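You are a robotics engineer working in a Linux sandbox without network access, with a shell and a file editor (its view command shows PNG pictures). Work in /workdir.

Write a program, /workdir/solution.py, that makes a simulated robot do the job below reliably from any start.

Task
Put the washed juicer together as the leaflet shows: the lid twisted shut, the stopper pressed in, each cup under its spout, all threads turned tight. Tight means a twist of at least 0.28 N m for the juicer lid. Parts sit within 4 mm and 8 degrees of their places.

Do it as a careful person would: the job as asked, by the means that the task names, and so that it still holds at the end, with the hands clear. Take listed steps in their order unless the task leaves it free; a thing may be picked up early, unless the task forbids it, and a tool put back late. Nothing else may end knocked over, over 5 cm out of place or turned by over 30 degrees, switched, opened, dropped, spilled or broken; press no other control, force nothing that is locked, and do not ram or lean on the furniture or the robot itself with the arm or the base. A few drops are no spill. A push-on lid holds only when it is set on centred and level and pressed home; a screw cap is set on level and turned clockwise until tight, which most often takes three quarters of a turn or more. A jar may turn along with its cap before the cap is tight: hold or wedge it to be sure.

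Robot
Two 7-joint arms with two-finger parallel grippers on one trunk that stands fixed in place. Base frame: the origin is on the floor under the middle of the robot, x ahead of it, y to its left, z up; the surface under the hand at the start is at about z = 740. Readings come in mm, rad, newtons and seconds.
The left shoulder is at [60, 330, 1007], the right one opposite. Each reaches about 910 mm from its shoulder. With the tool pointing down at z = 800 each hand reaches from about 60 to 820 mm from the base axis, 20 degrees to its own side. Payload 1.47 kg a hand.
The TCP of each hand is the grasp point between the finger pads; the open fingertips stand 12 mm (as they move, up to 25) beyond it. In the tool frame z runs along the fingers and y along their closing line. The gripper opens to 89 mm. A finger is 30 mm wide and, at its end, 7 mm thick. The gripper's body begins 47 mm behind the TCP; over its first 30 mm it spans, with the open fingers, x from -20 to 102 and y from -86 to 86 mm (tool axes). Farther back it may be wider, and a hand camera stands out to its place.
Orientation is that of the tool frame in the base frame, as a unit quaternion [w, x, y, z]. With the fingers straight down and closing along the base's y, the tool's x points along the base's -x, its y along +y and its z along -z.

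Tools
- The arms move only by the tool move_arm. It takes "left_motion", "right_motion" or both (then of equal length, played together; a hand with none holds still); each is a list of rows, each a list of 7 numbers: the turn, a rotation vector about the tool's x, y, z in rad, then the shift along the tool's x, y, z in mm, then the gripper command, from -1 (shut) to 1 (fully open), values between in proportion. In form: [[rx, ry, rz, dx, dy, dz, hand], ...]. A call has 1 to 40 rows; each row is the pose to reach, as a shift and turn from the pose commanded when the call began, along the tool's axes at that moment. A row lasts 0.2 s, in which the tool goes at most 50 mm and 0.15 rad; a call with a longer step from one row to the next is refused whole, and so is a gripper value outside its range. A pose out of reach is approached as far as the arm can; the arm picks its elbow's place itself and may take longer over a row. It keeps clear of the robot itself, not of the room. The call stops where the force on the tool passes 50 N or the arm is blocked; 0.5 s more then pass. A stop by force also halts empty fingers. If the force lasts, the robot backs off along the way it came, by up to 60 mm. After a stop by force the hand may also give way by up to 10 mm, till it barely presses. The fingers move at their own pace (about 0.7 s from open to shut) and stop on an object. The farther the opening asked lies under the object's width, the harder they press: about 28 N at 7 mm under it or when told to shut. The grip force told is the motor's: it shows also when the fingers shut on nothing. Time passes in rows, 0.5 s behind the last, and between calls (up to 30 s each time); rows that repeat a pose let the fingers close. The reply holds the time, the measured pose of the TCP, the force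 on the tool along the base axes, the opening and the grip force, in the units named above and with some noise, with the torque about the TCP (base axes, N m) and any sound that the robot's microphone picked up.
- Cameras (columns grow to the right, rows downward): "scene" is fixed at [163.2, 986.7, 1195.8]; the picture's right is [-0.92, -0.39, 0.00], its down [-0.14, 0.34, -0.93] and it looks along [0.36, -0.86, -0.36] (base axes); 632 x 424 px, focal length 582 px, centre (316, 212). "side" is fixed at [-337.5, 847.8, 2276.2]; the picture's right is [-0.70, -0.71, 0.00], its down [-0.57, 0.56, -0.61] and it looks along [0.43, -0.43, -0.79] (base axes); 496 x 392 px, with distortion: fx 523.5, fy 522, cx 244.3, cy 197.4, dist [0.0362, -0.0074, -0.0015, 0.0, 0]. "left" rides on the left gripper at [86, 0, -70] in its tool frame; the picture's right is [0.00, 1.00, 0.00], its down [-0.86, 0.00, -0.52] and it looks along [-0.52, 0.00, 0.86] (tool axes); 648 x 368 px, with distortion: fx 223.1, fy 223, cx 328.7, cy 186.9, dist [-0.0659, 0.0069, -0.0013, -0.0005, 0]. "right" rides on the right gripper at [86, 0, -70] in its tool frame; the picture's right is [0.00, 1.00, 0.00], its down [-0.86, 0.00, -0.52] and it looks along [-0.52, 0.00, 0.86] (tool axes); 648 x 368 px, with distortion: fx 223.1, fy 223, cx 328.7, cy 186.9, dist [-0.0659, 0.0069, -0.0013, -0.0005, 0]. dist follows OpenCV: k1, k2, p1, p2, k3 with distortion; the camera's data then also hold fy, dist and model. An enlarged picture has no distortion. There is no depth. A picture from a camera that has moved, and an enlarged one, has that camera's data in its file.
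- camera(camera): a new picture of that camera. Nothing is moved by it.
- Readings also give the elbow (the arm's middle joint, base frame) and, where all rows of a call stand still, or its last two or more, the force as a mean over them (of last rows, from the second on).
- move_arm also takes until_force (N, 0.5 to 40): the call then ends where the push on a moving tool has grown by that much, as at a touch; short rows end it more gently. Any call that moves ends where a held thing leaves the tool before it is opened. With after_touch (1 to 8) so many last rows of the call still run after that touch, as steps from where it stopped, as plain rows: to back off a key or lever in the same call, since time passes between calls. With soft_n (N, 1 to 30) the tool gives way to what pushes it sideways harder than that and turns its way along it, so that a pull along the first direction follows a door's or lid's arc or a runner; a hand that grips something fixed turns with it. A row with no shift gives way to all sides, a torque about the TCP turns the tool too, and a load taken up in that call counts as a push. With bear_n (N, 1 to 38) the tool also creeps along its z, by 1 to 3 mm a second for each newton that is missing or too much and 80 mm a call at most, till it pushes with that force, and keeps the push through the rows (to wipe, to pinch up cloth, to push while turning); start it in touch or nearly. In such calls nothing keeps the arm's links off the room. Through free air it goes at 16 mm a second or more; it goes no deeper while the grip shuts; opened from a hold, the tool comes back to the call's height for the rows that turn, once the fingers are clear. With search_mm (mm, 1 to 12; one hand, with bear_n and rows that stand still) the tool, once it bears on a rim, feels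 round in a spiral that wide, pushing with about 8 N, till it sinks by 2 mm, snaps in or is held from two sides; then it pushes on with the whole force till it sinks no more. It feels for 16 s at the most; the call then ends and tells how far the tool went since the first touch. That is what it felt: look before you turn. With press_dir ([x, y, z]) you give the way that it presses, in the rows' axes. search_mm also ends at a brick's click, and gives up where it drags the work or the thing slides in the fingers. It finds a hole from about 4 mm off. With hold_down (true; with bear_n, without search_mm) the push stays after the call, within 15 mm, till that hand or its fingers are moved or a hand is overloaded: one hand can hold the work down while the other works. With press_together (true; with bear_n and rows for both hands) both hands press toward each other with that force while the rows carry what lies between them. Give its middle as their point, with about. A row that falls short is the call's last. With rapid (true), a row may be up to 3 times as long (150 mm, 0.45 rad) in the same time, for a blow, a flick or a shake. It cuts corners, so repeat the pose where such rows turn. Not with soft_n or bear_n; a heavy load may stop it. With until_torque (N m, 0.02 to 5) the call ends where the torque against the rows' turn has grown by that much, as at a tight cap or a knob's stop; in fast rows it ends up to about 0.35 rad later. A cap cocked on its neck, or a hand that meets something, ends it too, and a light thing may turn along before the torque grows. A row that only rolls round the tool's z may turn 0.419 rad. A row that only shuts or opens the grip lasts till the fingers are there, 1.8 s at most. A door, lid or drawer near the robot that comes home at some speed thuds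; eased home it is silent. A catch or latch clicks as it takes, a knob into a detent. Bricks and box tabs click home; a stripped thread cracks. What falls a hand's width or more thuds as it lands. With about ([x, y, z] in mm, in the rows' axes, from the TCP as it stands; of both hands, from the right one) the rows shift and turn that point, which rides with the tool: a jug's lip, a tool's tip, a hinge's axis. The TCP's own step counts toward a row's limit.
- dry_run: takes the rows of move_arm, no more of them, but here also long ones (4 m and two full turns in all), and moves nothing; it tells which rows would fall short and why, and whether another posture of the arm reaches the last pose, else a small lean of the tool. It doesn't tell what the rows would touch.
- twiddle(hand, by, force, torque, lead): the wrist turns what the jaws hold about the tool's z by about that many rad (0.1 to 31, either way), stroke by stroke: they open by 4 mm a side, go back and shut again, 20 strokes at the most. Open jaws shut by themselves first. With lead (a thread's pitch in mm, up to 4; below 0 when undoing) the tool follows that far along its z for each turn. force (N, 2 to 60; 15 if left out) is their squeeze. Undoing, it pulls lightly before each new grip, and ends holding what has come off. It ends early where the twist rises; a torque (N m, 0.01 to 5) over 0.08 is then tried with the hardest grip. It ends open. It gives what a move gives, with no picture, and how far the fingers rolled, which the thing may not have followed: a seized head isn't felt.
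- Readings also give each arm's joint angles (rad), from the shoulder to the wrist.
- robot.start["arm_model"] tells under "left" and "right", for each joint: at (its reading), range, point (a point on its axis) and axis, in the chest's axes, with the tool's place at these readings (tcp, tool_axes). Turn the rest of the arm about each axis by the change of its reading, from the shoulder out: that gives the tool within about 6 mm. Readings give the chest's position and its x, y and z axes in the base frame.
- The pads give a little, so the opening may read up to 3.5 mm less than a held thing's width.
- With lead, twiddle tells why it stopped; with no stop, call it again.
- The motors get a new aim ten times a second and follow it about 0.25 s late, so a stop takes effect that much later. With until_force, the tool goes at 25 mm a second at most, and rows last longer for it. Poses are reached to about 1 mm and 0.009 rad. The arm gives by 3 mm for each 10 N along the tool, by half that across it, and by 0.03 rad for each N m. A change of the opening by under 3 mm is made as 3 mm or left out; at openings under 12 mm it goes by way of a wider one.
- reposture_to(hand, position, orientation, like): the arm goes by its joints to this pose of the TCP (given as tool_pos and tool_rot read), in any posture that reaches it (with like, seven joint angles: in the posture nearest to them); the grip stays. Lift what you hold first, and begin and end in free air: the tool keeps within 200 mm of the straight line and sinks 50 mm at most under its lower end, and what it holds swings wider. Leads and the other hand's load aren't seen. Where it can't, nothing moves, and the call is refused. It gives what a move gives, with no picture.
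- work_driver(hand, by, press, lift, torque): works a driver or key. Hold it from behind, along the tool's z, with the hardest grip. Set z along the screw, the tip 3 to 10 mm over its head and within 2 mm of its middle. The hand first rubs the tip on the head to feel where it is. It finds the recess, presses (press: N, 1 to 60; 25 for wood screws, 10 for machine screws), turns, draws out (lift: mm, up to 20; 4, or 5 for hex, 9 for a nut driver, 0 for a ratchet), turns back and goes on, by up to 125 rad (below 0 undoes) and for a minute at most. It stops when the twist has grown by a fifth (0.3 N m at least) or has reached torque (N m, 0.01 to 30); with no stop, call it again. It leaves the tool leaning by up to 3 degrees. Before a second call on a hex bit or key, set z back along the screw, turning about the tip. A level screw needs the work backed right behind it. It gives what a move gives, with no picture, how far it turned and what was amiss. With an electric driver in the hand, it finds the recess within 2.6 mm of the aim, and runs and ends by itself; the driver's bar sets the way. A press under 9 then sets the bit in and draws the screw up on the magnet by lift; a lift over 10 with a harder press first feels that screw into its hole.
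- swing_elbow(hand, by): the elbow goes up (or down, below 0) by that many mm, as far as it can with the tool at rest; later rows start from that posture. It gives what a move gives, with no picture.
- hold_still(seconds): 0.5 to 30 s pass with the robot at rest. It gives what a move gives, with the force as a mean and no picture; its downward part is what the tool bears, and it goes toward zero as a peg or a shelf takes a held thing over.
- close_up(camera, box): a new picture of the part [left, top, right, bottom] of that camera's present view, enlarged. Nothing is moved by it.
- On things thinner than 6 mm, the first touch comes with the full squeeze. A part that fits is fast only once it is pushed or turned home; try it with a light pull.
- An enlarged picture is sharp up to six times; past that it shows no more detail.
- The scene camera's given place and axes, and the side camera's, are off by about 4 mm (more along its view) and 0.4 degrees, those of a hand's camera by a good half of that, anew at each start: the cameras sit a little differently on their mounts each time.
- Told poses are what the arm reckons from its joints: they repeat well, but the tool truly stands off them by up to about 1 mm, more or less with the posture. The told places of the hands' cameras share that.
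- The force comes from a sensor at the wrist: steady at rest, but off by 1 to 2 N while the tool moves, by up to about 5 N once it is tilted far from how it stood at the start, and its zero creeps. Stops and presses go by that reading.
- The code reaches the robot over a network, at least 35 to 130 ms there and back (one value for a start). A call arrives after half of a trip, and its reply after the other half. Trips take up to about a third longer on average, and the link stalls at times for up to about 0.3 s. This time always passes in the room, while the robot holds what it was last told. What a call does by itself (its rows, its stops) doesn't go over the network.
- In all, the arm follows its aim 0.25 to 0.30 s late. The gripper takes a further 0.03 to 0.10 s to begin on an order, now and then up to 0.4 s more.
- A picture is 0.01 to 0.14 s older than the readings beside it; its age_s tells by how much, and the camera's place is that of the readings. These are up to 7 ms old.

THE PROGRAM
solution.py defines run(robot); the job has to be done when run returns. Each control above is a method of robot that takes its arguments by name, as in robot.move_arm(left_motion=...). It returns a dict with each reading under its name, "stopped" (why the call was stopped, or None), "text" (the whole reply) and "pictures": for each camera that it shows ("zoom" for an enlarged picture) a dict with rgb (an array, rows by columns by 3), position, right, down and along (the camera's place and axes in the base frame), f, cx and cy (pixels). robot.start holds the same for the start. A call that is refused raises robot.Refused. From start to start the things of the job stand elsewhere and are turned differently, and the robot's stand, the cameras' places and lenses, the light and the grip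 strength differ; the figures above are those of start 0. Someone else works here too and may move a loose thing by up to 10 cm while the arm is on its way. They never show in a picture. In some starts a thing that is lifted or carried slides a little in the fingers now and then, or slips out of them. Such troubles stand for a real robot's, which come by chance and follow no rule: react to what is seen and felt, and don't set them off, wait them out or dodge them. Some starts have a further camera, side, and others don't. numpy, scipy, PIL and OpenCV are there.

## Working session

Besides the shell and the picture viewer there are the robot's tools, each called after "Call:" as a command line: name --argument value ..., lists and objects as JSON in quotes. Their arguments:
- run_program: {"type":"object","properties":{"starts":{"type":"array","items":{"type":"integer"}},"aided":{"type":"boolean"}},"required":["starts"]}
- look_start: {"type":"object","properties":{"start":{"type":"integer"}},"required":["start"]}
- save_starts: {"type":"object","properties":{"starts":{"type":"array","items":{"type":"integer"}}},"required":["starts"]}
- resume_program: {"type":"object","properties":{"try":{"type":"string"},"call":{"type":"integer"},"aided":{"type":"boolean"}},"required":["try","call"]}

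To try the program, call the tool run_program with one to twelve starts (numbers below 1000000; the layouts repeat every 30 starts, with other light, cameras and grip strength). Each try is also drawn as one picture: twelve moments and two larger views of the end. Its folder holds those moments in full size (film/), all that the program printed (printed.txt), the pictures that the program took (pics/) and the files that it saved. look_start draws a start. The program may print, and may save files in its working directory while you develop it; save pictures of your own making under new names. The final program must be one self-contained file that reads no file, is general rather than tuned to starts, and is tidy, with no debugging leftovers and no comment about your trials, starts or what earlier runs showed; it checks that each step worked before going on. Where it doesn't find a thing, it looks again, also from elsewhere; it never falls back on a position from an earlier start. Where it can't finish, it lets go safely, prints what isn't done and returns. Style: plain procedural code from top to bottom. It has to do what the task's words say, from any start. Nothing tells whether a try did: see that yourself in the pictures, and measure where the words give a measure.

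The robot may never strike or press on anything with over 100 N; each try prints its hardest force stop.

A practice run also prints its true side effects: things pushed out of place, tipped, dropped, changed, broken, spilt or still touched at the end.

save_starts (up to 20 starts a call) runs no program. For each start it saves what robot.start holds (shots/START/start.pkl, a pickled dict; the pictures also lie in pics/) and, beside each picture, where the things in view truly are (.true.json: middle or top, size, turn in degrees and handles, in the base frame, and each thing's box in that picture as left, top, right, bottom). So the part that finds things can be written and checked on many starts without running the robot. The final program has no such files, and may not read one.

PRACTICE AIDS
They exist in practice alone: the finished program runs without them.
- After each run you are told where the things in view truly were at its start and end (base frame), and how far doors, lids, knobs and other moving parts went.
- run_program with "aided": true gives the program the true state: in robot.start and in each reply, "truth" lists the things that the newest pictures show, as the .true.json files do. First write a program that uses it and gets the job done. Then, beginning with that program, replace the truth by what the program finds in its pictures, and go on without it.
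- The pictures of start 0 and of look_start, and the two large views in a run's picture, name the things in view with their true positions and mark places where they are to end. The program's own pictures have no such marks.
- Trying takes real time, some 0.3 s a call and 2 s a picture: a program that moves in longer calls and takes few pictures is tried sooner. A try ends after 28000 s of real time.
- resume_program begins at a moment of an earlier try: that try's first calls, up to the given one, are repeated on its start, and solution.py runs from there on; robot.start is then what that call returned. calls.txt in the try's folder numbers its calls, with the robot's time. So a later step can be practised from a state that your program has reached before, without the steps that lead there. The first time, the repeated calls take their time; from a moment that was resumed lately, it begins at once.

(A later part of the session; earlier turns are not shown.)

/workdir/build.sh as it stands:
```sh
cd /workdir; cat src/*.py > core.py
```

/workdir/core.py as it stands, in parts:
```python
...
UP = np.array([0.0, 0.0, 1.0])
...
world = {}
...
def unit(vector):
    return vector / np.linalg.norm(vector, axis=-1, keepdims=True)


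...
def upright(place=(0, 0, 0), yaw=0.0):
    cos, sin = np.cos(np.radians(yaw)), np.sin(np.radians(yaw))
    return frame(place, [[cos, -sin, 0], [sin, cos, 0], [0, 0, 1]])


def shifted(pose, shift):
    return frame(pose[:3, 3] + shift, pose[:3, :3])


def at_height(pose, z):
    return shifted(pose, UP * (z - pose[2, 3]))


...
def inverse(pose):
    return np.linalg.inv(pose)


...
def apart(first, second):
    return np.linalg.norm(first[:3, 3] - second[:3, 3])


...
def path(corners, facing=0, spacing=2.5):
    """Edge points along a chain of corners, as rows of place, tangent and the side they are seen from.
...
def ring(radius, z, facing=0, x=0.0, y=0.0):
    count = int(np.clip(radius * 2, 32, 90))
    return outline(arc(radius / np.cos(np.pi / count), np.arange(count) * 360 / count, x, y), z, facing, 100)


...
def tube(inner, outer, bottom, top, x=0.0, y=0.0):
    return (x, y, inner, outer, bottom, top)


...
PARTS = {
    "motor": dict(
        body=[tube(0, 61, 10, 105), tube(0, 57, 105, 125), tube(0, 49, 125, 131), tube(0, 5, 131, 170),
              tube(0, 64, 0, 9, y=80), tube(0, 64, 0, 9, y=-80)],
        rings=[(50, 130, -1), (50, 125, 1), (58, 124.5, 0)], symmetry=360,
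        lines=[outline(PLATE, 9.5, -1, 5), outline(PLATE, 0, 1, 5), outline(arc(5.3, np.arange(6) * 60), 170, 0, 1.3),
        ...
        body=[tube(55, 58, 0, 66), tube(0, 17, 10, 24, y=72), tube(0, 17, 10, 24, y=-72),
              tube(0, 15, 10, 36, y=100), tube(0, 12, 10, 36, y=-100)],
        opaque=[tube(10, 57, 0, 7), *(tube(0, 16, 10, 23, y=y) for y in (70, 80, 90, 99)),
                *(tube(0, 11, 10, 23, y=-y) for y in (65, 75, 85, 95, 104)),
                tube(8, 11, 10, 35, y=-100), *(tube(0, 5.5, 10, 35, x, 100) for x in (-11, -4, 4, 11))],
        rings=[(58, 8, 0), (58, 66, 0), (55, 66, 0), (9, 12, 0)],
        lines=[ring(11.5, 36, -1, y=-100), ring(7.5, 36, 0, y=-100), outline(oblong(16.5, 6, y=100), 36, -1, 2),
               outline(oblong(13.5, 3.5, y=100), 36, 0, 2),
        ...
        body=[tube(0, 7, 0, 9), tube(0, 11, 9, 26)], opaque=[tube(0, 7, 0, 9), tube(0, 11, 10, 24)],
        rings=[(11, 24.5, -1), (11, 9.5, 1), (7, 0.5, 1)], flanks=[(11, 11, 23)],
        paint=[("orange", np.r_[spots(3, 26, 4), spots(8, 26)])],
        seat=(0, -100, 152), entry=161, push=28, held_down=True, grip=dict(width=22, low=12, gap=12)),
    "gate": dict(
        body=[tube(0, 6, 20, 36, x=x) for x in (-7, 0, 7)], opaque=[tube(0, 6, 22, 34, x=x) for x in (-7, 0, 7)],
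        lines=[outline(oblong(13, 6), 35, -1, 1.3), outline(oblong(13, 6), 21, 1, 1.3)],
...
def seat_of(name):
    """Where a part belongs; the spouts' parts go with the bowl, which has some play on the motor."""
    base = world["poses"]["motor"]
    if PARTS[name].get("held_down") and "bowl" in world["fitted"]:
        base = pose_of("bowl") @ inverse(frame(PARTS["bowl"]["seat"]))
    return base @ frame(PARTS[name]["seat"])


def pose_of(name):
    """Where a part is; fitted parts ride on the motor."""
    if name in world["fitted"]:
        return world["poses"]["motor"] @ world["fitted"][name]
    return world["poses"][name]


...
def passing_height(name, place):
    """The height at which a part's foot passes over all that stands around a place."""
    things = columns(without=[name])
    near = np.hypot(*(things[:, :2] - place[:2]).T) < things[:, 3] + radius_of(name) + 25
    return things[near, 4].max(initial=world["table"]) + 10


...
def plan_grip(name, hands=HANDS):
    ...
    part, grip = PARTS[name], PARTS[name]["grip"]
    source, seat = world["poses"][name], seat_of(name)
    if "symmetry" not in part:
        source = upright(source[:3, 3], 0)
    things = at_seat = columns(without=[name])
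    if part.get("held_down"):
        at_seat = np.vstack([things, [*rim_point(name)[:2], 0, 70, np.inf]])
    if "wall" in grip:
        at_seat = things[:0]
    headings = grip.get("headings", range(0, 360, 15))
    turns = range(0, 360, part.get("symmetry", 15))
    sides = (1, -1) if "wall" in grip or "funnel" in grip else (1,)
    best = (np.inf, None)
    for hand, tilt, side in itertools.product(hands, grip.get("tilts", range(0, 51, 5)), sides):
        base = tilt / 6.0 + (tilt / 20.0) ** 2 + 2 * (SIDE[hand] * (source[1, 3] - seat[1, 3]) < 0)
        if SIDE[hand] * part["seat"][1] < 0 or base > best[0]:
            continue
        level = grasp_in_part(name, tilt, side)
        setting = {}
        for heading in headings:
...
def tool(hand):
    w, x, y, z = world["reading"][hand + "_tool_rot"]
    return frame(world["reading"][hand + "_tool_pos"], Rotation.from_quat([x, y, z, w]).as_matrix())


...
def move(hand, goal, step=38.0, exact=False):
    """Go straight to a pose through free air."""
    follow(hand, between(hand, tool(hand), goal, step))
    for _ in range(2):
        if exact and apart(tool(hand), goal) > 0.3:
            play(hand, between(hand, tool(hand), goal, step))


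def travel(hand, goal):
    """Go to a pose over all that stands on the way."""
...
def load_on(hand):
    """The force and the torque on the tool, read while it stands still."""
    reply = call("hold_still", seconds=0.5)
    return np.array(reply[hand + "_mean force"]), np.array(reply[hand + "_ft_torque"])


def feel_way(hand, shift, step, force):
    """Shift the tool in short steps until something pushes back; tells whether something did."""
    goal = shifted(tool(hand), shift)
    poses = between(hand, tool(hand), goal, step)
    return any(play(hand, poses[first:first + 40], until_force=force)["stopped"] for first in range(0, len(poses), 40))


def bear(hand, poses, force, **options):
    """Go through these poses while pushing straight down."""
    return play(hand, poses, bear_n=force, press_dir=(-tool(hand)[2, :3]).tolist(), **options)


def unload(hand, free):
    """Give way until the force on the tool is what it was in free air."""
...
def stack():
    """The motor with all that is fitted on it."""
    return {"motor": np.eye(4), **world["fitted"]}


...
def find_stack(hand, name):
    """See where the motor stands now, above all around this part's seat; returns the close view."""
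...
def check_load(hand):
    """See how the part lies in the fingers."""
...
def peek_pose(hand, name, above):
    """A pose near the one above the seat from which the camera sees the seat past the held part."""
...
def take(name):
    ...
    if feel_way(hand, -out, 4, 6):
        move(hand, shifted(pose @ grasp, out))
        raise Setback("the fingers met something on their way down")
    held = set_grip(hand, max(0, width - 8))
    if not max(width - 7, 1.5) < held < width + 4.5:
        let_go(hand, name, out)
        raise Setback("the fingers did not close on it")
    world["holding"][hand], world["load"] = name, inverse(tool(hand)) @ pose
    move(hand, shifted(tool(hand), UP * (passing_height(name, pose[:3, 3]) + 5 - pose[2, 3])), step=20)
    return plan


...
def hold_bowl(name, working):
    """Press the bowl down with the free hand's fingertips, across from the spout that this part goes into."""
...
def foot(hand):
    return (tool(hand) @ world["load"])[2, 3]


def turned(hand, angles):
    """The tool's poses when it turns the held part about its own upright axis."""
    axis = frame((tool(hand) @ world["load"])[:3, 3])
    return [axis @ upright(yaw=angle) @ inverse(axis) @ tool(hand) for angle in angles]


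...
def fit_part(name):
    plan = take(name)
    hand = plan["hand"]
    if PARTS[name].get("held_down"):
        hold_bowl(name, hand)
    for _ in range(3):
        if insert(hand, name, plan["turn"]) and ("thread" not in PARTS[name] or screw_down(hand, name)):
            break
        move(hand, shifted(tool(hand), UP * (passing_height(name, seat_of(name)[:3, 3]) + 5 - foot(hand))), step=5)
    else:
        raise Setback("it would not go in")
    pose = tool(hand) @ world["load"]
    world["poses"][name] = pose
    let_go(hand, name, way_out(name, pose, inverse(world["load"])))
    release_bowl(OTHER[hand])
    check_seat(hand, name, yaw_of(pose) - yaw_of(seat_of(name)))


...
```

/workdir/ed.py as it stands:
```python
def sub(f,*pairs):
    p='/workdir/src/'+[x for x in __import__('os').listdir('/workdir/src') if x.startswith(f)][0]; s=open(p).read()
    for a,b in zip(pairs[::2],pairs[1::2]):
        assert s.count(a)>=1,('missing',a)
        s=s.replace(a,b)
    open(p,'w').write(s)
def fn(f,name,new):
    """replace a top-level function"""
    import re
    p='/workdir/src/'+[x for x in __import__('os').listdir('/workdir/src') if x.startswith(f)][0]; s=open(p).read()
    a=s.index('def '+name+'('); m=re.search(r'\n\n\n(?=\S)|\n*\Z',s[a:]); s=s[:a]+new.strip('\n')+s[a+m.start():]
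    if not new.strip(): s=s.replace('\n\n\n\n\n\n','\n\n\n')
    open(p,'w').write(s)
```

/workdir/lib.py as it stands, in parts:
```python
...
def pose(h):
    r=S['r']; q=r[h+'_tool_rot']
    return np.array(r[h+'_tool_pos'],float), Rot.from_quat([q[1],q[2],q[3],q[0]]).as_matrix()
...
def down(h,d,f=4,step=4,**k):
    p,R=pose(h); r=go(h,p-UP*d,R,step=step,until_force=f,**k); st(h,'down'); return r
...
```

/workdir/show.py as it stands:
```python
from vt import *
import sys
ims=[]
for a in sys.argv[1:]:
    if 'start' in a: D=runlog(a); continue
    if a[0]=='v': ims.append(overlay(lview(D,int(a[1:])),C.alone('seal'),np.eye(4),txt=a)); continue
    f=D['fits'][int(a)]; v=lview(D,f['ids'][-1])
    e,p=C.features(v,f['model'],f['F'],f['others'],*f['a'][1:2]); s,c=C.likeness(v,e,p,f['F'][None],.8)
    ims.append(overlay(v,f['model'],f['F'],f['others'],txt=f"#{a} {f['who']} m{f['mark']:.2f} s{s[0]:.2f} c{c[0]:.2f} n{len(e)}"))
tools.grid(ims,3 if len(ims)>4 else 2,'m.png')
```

View /workdir/runs/016_start0/film.png

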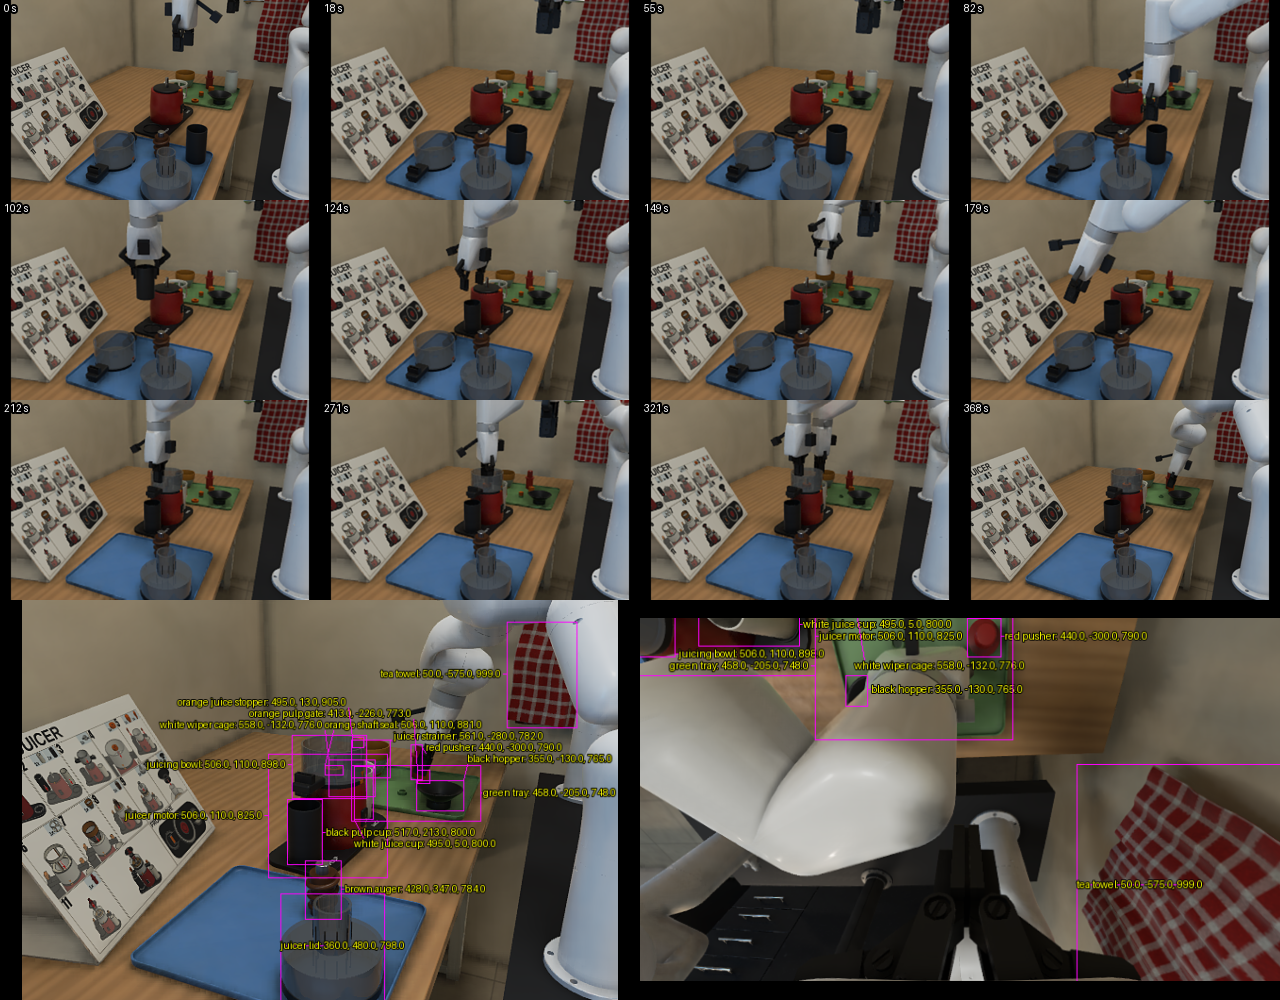

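```bash
cd /workdir; python show.py 016_start0 51 52 53 54 57 58 59 61 016_start9 51 52 54 61
```

```text
(no output)
```

View /workdir/m.png

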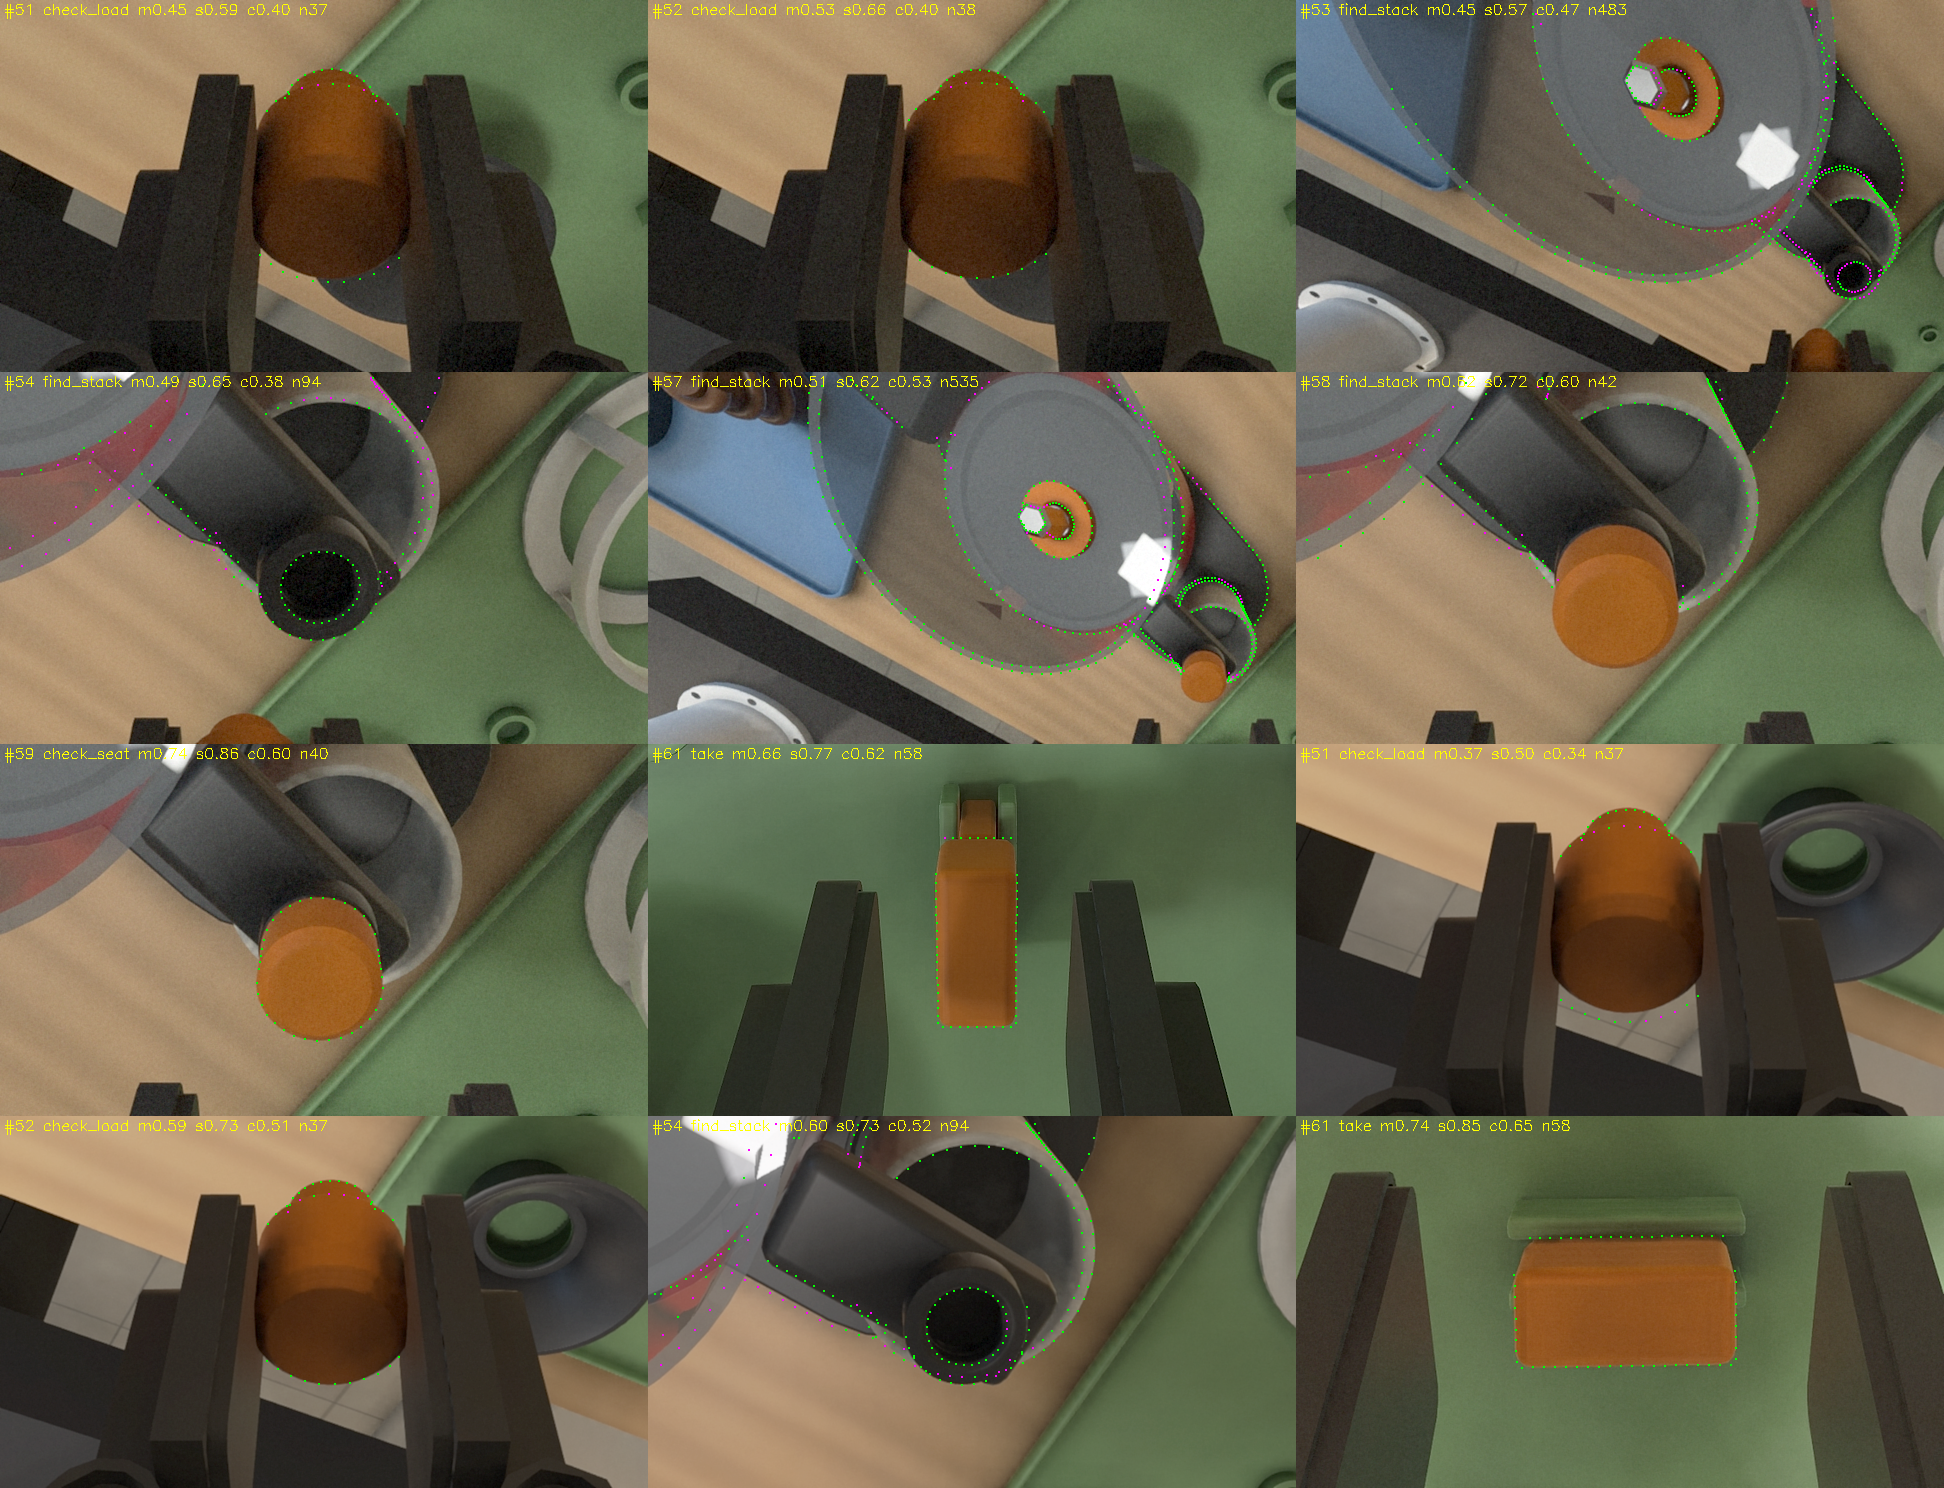

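```bash
cd /workdir; python - <<'E'
from ed import *
sub('b','tube(0, 12, 10, 36, y=-100)','tube(0, 12, 10, 36, y=-98)','tube(8, 11, 10, 35, y=-100)','tube(8, 11, 10, 35, y=-98)',
'ring(11.5, 36, -1, y=-100), ring(7.5, 36, 0, y=-100)','ring(11.5, 36, -1, y=-98), ring(7.5, 36, 0, y=-98)','seat=(0, -100, 152)','seat=(0, -98, 152)',
'(11, 9.5, 1), (7, 0.5, 1)]','(11, 10.5, 1), (7, 2, 1)]',
'body=[tube(0, 6, 20, 36, x=x) for x in (-7, 0, 7)], opaque=[tube(0, 6, 22, 34, x=x) for x in (-7, 0, 7)],',
'body=[tube(0, 6, 0, 36, x=x) for x in (-7, 0, 7)], opaque=[tube(0, 6, 22, 34, x=x) for x in (-7, 0, 7)],')
sub('c','.max(initial=world["table"]) + 10','.max(initial=world["table"] + 25) + 12',
'''        at_seat = things[:0]
''','''        at_seat = things[:0]
    if apart(source, seat) < 20:
        things = at_seat
''')
sub('g','(passing_height(name, pose[:3, 3]) + 5 - pose[2, 3])','(passing_height(name, pose[:3, 3]) - pose[2, 3])')
fn('g','insert','''
def over_seat(name, turn, z=None):
    """The tool's pose that holds the part upright over its seat, with its foot at z or clear of the stack."""
    seat = seat_of(name) @ upright(yaw=turn)
    return at_height(seat, z or passing_height(name, seat[:3, 3])) @ inverse(world["load"])


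def insert(hand, name, turn):
    """Set the held part on its seat, by sight and then by feel; tells whether it went all the way down."""
    part = PARTS[name]
    travel(hand, peek_pose(hand, name, over_seat(name, turn)))
    check_load(hand)
    find_stack(hand, name)
    travel(hand, over_seat(name, turn))
    entry, home = world["table"] + part["entry"], seat_of(name)[2, 3] + part.get("thread", 0)
    if foot(hand) > entry + 20 and feel_way(hand, UP * (entry + 12 - foot(hand)), 5, 6):
        return False
    check_load(hand)
    move(hand, over_seat(name, turn, entry + 5), step=5, exact=True)
    free = load_on(hand)[0]
    feel_way(hand, UP * (home - 5 - foot(hand)), 1.5, 3)
    heard = ""
    if foot(hand) > home + 2.5 and part["push"] > 3:
        heard = bear(hand, [tool(hand)] * 2, part["push"], search_mm=4)["text"]
    for sweep in (1, -1, -1) if "twist" in part else ():
        if foot(hand) > home + 2.5:
            bear(hand, turned(hand, np.linspace(0, sweep * part["twist"], 22)), 4, until_torque=0.1)
    if part["push"] > 10 and "snap" not in heard:
        bear(hand, [tool(hand)] * 8, part["push"])
    unload(hand, free)
    return foot(hand) < home + 3
''')
sub('g','''        hold_bowl(name, hand)
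''','''        outward = unit((seat_of(name) - pose_of("bowl"))[:3, 3] * (1, 1, 0))
        travel(hand, shifted(over_seat(name, plan["turn"]), outward * 50 + UP * 15))
        hold_bowl(name, hand)
''','(passing_height(name, seat_of(name)[:3, 3]) + 5 - foot(hand))','(passing_height(name, seat_of(name)[:3, 3]) - foot(hand))')
E
sh build.sh; python -c "import core"; cat > solution.py <<'E'
import sys; sys.path.insert(0,'/workdir')
import core, dev
def run(robot): dev.run(core,robot)
E
```

```text
(no output)
```

Call:
run_program --starts '[0,9,8,28]' --aided true

```text
start 0: the program ran to its end; ended at 801 s after 511 calls; force stops 0; side effects: none; picture: runs/017_start0/film.png
truly, at the start (base frame, mm): juicer motor middle [506.0, 110.0, 825.0], turned -96.0 degrees; black pulp cup middle [330.0, 325.0, 794.0], turned -90.0 degrees; white juice cup middle [336.0, -300.0, 794.0], turned -90.0 degrees; juicing bowl middle [542.0, 417.0, 777.0], turned -90.0 degrees; orange shaft seal middle [456.0, -105.0, 748.0], turned -90.0 degrees; white wiper cage middle [558.0, -132.0, 776.0], turned -90.0 degrees; juicer strainer middle [561.0, -280.0, 782.0], turned -90.0 degrees; brown auger middle [428.0, 347.0, 784.0], turned -90.0 degrees; black hopper middle [355.0, -130.0, 765.0], turned -90.0 degrees; red pusher middle [440.0, -300.0, 790.0], turned -90.0 degrees; orange pulp gate middle [413.0, -227.0, 762.0], turned -90.0 degrees; juicer lid middle [360.0, 480.0, 798.0], turned -90.0 degrees; orange juice stopper middle [446.0, -170.0, 757.0], turned -90.0 degrees; blue tray middle [450.0, 417.0, 746.0], turned -90.0 degrees; green tray middle [458.0, -205.0, 748.0], turned -90.0 degrees
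truly, at the end (base frame, mm): juicer motor middle [506.0, 110.0, 825.0], turned -96.0 degrees; black pulp cup middle [518.0, 213.0, 800.0], turned 98.0 degrees; white juice cup middle [494.0, 5.0, 800.0], turned -126.0 degrees; juicing bowl middle [507.0, 109.0, 898.0], turned -98.0 degrees; orange shaft seal middle [507.0, 109.0, 881.0], turned -50.0 degrees; white wiper cage middle [508.0, 108.0, 909.0], turned -99.0 degrees; juicer strainer middle [509.0, 109.0, 915.0], turned -67.0 degrees; brown auger middle [506.0, 109.0, 927.0], turned -98.0 degrees; black hopper middle [508.0, 109.0, 1034.0], turned -96.0 degrees; red pusher middle [507.0, 109.0, 1024.0], turned 39.0 degrees; orange pulp gate middle [520.0, 207.0, 907.0], turned -97.0 degrees; juicer lid middle [507.0, 109.0, 975.0], turned 49.0 degrees; orange juice stopper middle [494.0, 12.0, 905.0], turned -83.0 degrees; tea towel middle [50.0, -575.0, 999.0], its own corners [[266.0, -569.0, 847.0], [-153.0, -563.0, 833.0], [-162.0, -582.0, 852.0], [245.0, -591.0, 835.0]], 6% lying open; blue tray middle [450.0, 417.0, 746.0], turned -90.0 degrees

start 9: the program ran to its end; ended at 500 s after 340 calls; force stops 0; side effects: juicer bowl is still touched; juicer gate is still touched; picture: runs/017_start9/film.png
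truly, at the start (base frame, mm): juicer motor middle [546.0, 21.0, 825.0], turned -92.0 degrees; black pulp cup middle [388.0, 233.0, 794.0], turned -90.0 degrees; white juice cup middle [386.0, -400.0, 794.0], turned -90.0 degrees; juicing bowl middle [600.0, 325.0, 777.0], turned -90.0 degrees; orange shaft seal middle [506.0, -205.0, 748.0], turned -90.0 degrees; white wiper cage middle [608.0, -232.0, 776.0], turned -90.0 degrees; juicer strainer middle [611.0, -380.0, 782.0], turned -90.0 degrees; brown auger middle [486.0, 255.0, 784.0], turned -90.0 degrees; black hopper middle [405.0, -230.0, 765.0], turned -90.0 degrees; red pusher middle [490.0, -400.0, 790.0], turned -90.0 degrees; orange pulp gate middle [463.0, -327.0, 762.0], turned -90.0 degrees; juicer lid middle [418.0, 388.0, 798.0], turned -90.0 degrees; orange juice stopper middle [496.0, -270.0, 757.0], turned -90.0 degrees; green tray middle [508.0, -305.0, 748.0], turned -90.0 degrees; blue tray middle [508.0, 325.0, 746.0], turned -90.0 degrees; juicer leaflet middle [804.0, 290.0, 873.0], turned -94.0 degrees
truly, at the end (base frame, mm): juicer motor middle [546.0, 22.0, 825.0], turned -92.0 degrees; black pulp cup middle [550.0, 126.0, 800.0], turned -137.0 degrees; white juice cup middle [543.0, -82.0, 800.0], turned -17.0 degrees; juicing bowl middle [547.0, 22.0, 898.0], turned -92.0 degrees; orange shaft seal middle [547.0, 22.0, 881.0], turned -48.0 degrees; white wiper cage middle [607.0, -232.0, 776.0], turned -90.0 degrees; juicer strainer middle [611.0, -380.0, 782.0], turned -90.0 degrees; brown auger middle [486.0, 255.0, 784.0], turned -90.0 degrees; black hopper middle [404.0, -230.0, 765.0], turned -90.0 degrees; red pusher middle [490.0, -400.0, 790.0], turned -90.0 degrees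; orange pulp gate middle [552.0, 131.0, 918.0], turned -92.0 degrees; juicer lid middle [418.0, 388.0, 798.0], turned -90.0 degrees; orange juice stopper middle [543.0, -76.0, 905.0], turned -75.0 degrees; blue tray middle [508.0, 325.0, 746.0], turned -90.0 degrees; juicer leaflet middle [804.0, 290.0, 873.0], turned -94.0 degrees; green tray middle [508.0, -305.0, 748.0], turned -90.0 degrees
gate: it would not go in

start 8: the program ran to its end; ended at 76 s after 37 calls; force stops 0; side effects: tea towel is still touched; picture: runs/017_start8/film.png
truly, at the start (base frame, mm): juicer motor middle [539.0, 115.0, 825.0], turned -85.0 degrees; black pulp cup middle [392.0, 336.0, 794.0], turned -91.0 degrees; white juice cup middle [386.0, -300.0, 794.0], turned -90.0 degrees; juicing bowl middle [606.0, 423.0, 777.0], turned -91.0 degrees; orange shaft seal middle [506.0, -105.0, 748.0], turned -90.0 degrees; white wiper cage middle [608.0, -132.0, 776.0], turned -90.0 degrees; juicer strainer middle [611.0, -280.0, 782.0], turned -90.0 degrees; brown auger middle [490.0, 356.0, 784.0], turned -91.0 degrees; black hopper middle [405.0, -130.0, 765.0], turned -90.0 degrees; red pusher middle [490.0, -300.0, 790.0], turned -90.0 degrees; orange pulp gate middle [463.0, -227.0, 762.0], turned -90.0 degrees; juicer lid middle [425.0, 490.0, 798.0], turned -91.0 degrees; orange juice stopper middle [496.0, -170.0, 757.0], turned -90.0 degrees; green tray middle [508.0, -205.0, 748.0], turned -90.0 degrees
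truly, at the end (base frame, mm): juicer motor middle [539.0, 115.0, 825.0], turned -85.0 degrees; black pulp cup middle [392.0, 336.0, 794.0], turned -91.0 degrees; white juice cup middle [386.0, -300.0, 794.0], turned -90.0 degrees; juicing bowl middle [606.0, 423.0, 777.0], turned -91.0 degrees; orange shaft seal middle [506.0, -105.0, 748.0], turned -90.0 degrees; white wiper cage middle [608.0, -132.0, 776.0], turned -90.0 degrees; juicer strainer middle [611.0, -280.0, 782.0], turned -90.0 degrees; brown auger middle [490.0, 356.0, 784.0], turned -91.0 degrees; black hopper middle [405.0, -130.0, 765.0], turned -90.0 degrees; red pusher middle [490.0, -300.0, 790.0], turned -90.0 degrees; orange pulp gate middle [463.0, -227.0, 762.0], turned -90.0 degrees; juicer lid middle [425.0, 490.0, 798.0], turned -91.0 degrees; orange juice stopper middle [496.0, -170.0, 757.0], turned -90.0 degrees; green tray middle [508.0, -205.0, 748.0], turned -90.0 degrees
Traceback (most recent call last):
  File "/workdir/dev.py", line 69, in run
    try: C.run(robot)
         ~~~~~^^^^^^^
  File "/workdir/core.py", line 1168, in run
    calibrate(hand)
    ~~~~~~~~~^^^^^^
  File "/workdir/core.py", line 878, in calibrate
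    rest(hand)
    ~~~~^^^^^^
  File "/workdir/core.py", line 545, in rest
    travel(hand, goal)
    ~~~~~~^^^^^^^^^^^^
  File "/workdir/core.py", line 531, in travel
    follow(hand, [within_reach(hand, pose) for pose in poses])
    ~~~~~~^^^^^^^^^^^^^^^^^^^^^^^^^^^^^^^^^^^^^^^^^^^^^^^^^^^^
  File "/workdir/core.py", line 503, in follow
    raise Setback(f"the {hand} arm did not get where it was sent")
core.Setback: the right arm did not get where it was sent

start 28: the program ran to its end; ended at 569 s after 392 calls; force stops 0; side effects: none; picture: runs/017_start28/film.png
truly, at the start (base frame, mm): juicer motor middle [641.0, 169.0, 825.0], turned -84.0 degrees; black pulp cup middle [488.0, 383.0, 794.0], turned -90.0 degrees; white juice cup middle [486.0, -250.0, 794.0], turned -90.0 degrees; juicing bowl middle [700.0, 475.0, 777.0], turned -90.0 degrees; orange shaft seal middle [606.0, -55.0, 748.0], turned -90.0 degrees; white wiper cage middle [708.0, -82.0, 776.0], turned -90.0 degrees; juicer strainer middle [711.0, -230.0, 782.0], turned -90.0 degrees; brown auger middle [586.0, 405.0, 784.0], turned -90.0 degrees; black hopper middle [505.0, -80.0, 765.0], turned -90.0 degrees; red pusher middle [590.0, -250.0, 790.0], turned -90.0 degrees; orange pulp gate middle [563.0, -177.0, 762.0], turned -90.0 degrees; juicer lid middle [518.0, 538.0, 798.0], turned -90.0 degrees; orange juice stopper middle [596.0, -120.0, 757.0], turned -90.0 degrees; green tray middle [608.0, -155.0, 748.0], turned -90.0 degrees
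truly, at the end (base frame, mm): juicer motor middle [641.0, 169.0, 825.0], turned -84.0 degrees; black pulp cup middle [629.0, 273.0, 800.0], turned -144.0 degrees; white juice cup middle [652.0, 66.0, 800.0], turned 6.0 degrees; juicing bowl middle [641.0, 170.0, 898.0], turned -85.0 degrees; orange shaft seal middle [641.0, 170.0, 881.0], turned -70.0 degrees; white wiper cage middle [708.0, -82.0, 776.0], turned -90.0 degrees; juicer strainer middle [711.0, -230.0, 782.0], turned -90.0 degrees; brown auger middle [586.0, 405.0, 784.0], turned -90.0 degrees; black hopper middle [505.0, -80.0, 765.0], turned -90.0 degrees; red pusher middle [590.0, -250.0, 790.0], turned -90.0 degrees; orange pulp gate middle [632.0, 268.0, 907.0], turned -83.0 degrees; juicer lid middle [518.0, 538.0, 798.0], turned -90.0 degrees; orange juice stopper middle [650.0, 72.0, 905.0], turned -40.0 degrees; blue tray middle [608.0, 475.0, 746.0], turned -90.0 degrees; green tray middle [608.0, -155.0, 748.0], turned -90.0 degrees; juicer leaflet middle [920.0, 489.0, 873.0], turned -86.0 degrees
gate: the right arm did not get where it was sent
gate: the right arm did not get where it was sent
gate: the right arm did not get where it was sent
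gate: the right arm did not get where it was sent
```

```bash
cd /workdir; ls; cat build.sh; wc -l src/*.py; ls runs | tail -20
```

```text
__pycache__
build.sh
core.py
dev.py
ed.py
kin.py
lib.py
lst.py
lst2.py
lst3.py
m.png
m2.png
m_left.png
m_right.png
mont.py
mounts.pkl
pics
runs
shots
show.py
solution.py
src
start0
t1.py
t2.py
t3.py
t4.py
t5.py
t6.py
tools.py
tplan.py
truthlib.py
vt.py
cd /workdir; cat src/*.py > core.py
  110 src/a_base.py
  172 src/b_parts.py
  165 src/c_plan.py
  131 src/d_move.py
  247 src/e_see.py
  146 src/f_find.py
  211 src/g_job.py
 1182 total
011_start0
012_start0
013_start18
013_start28
013_start8
013_start9
014_start22
014_start27
014_start28
014_start8
015_start0
015_start9
016_start0
016_start22
016_start8
016_start9
017_start0
017_start28
017_start8
017_start9
```

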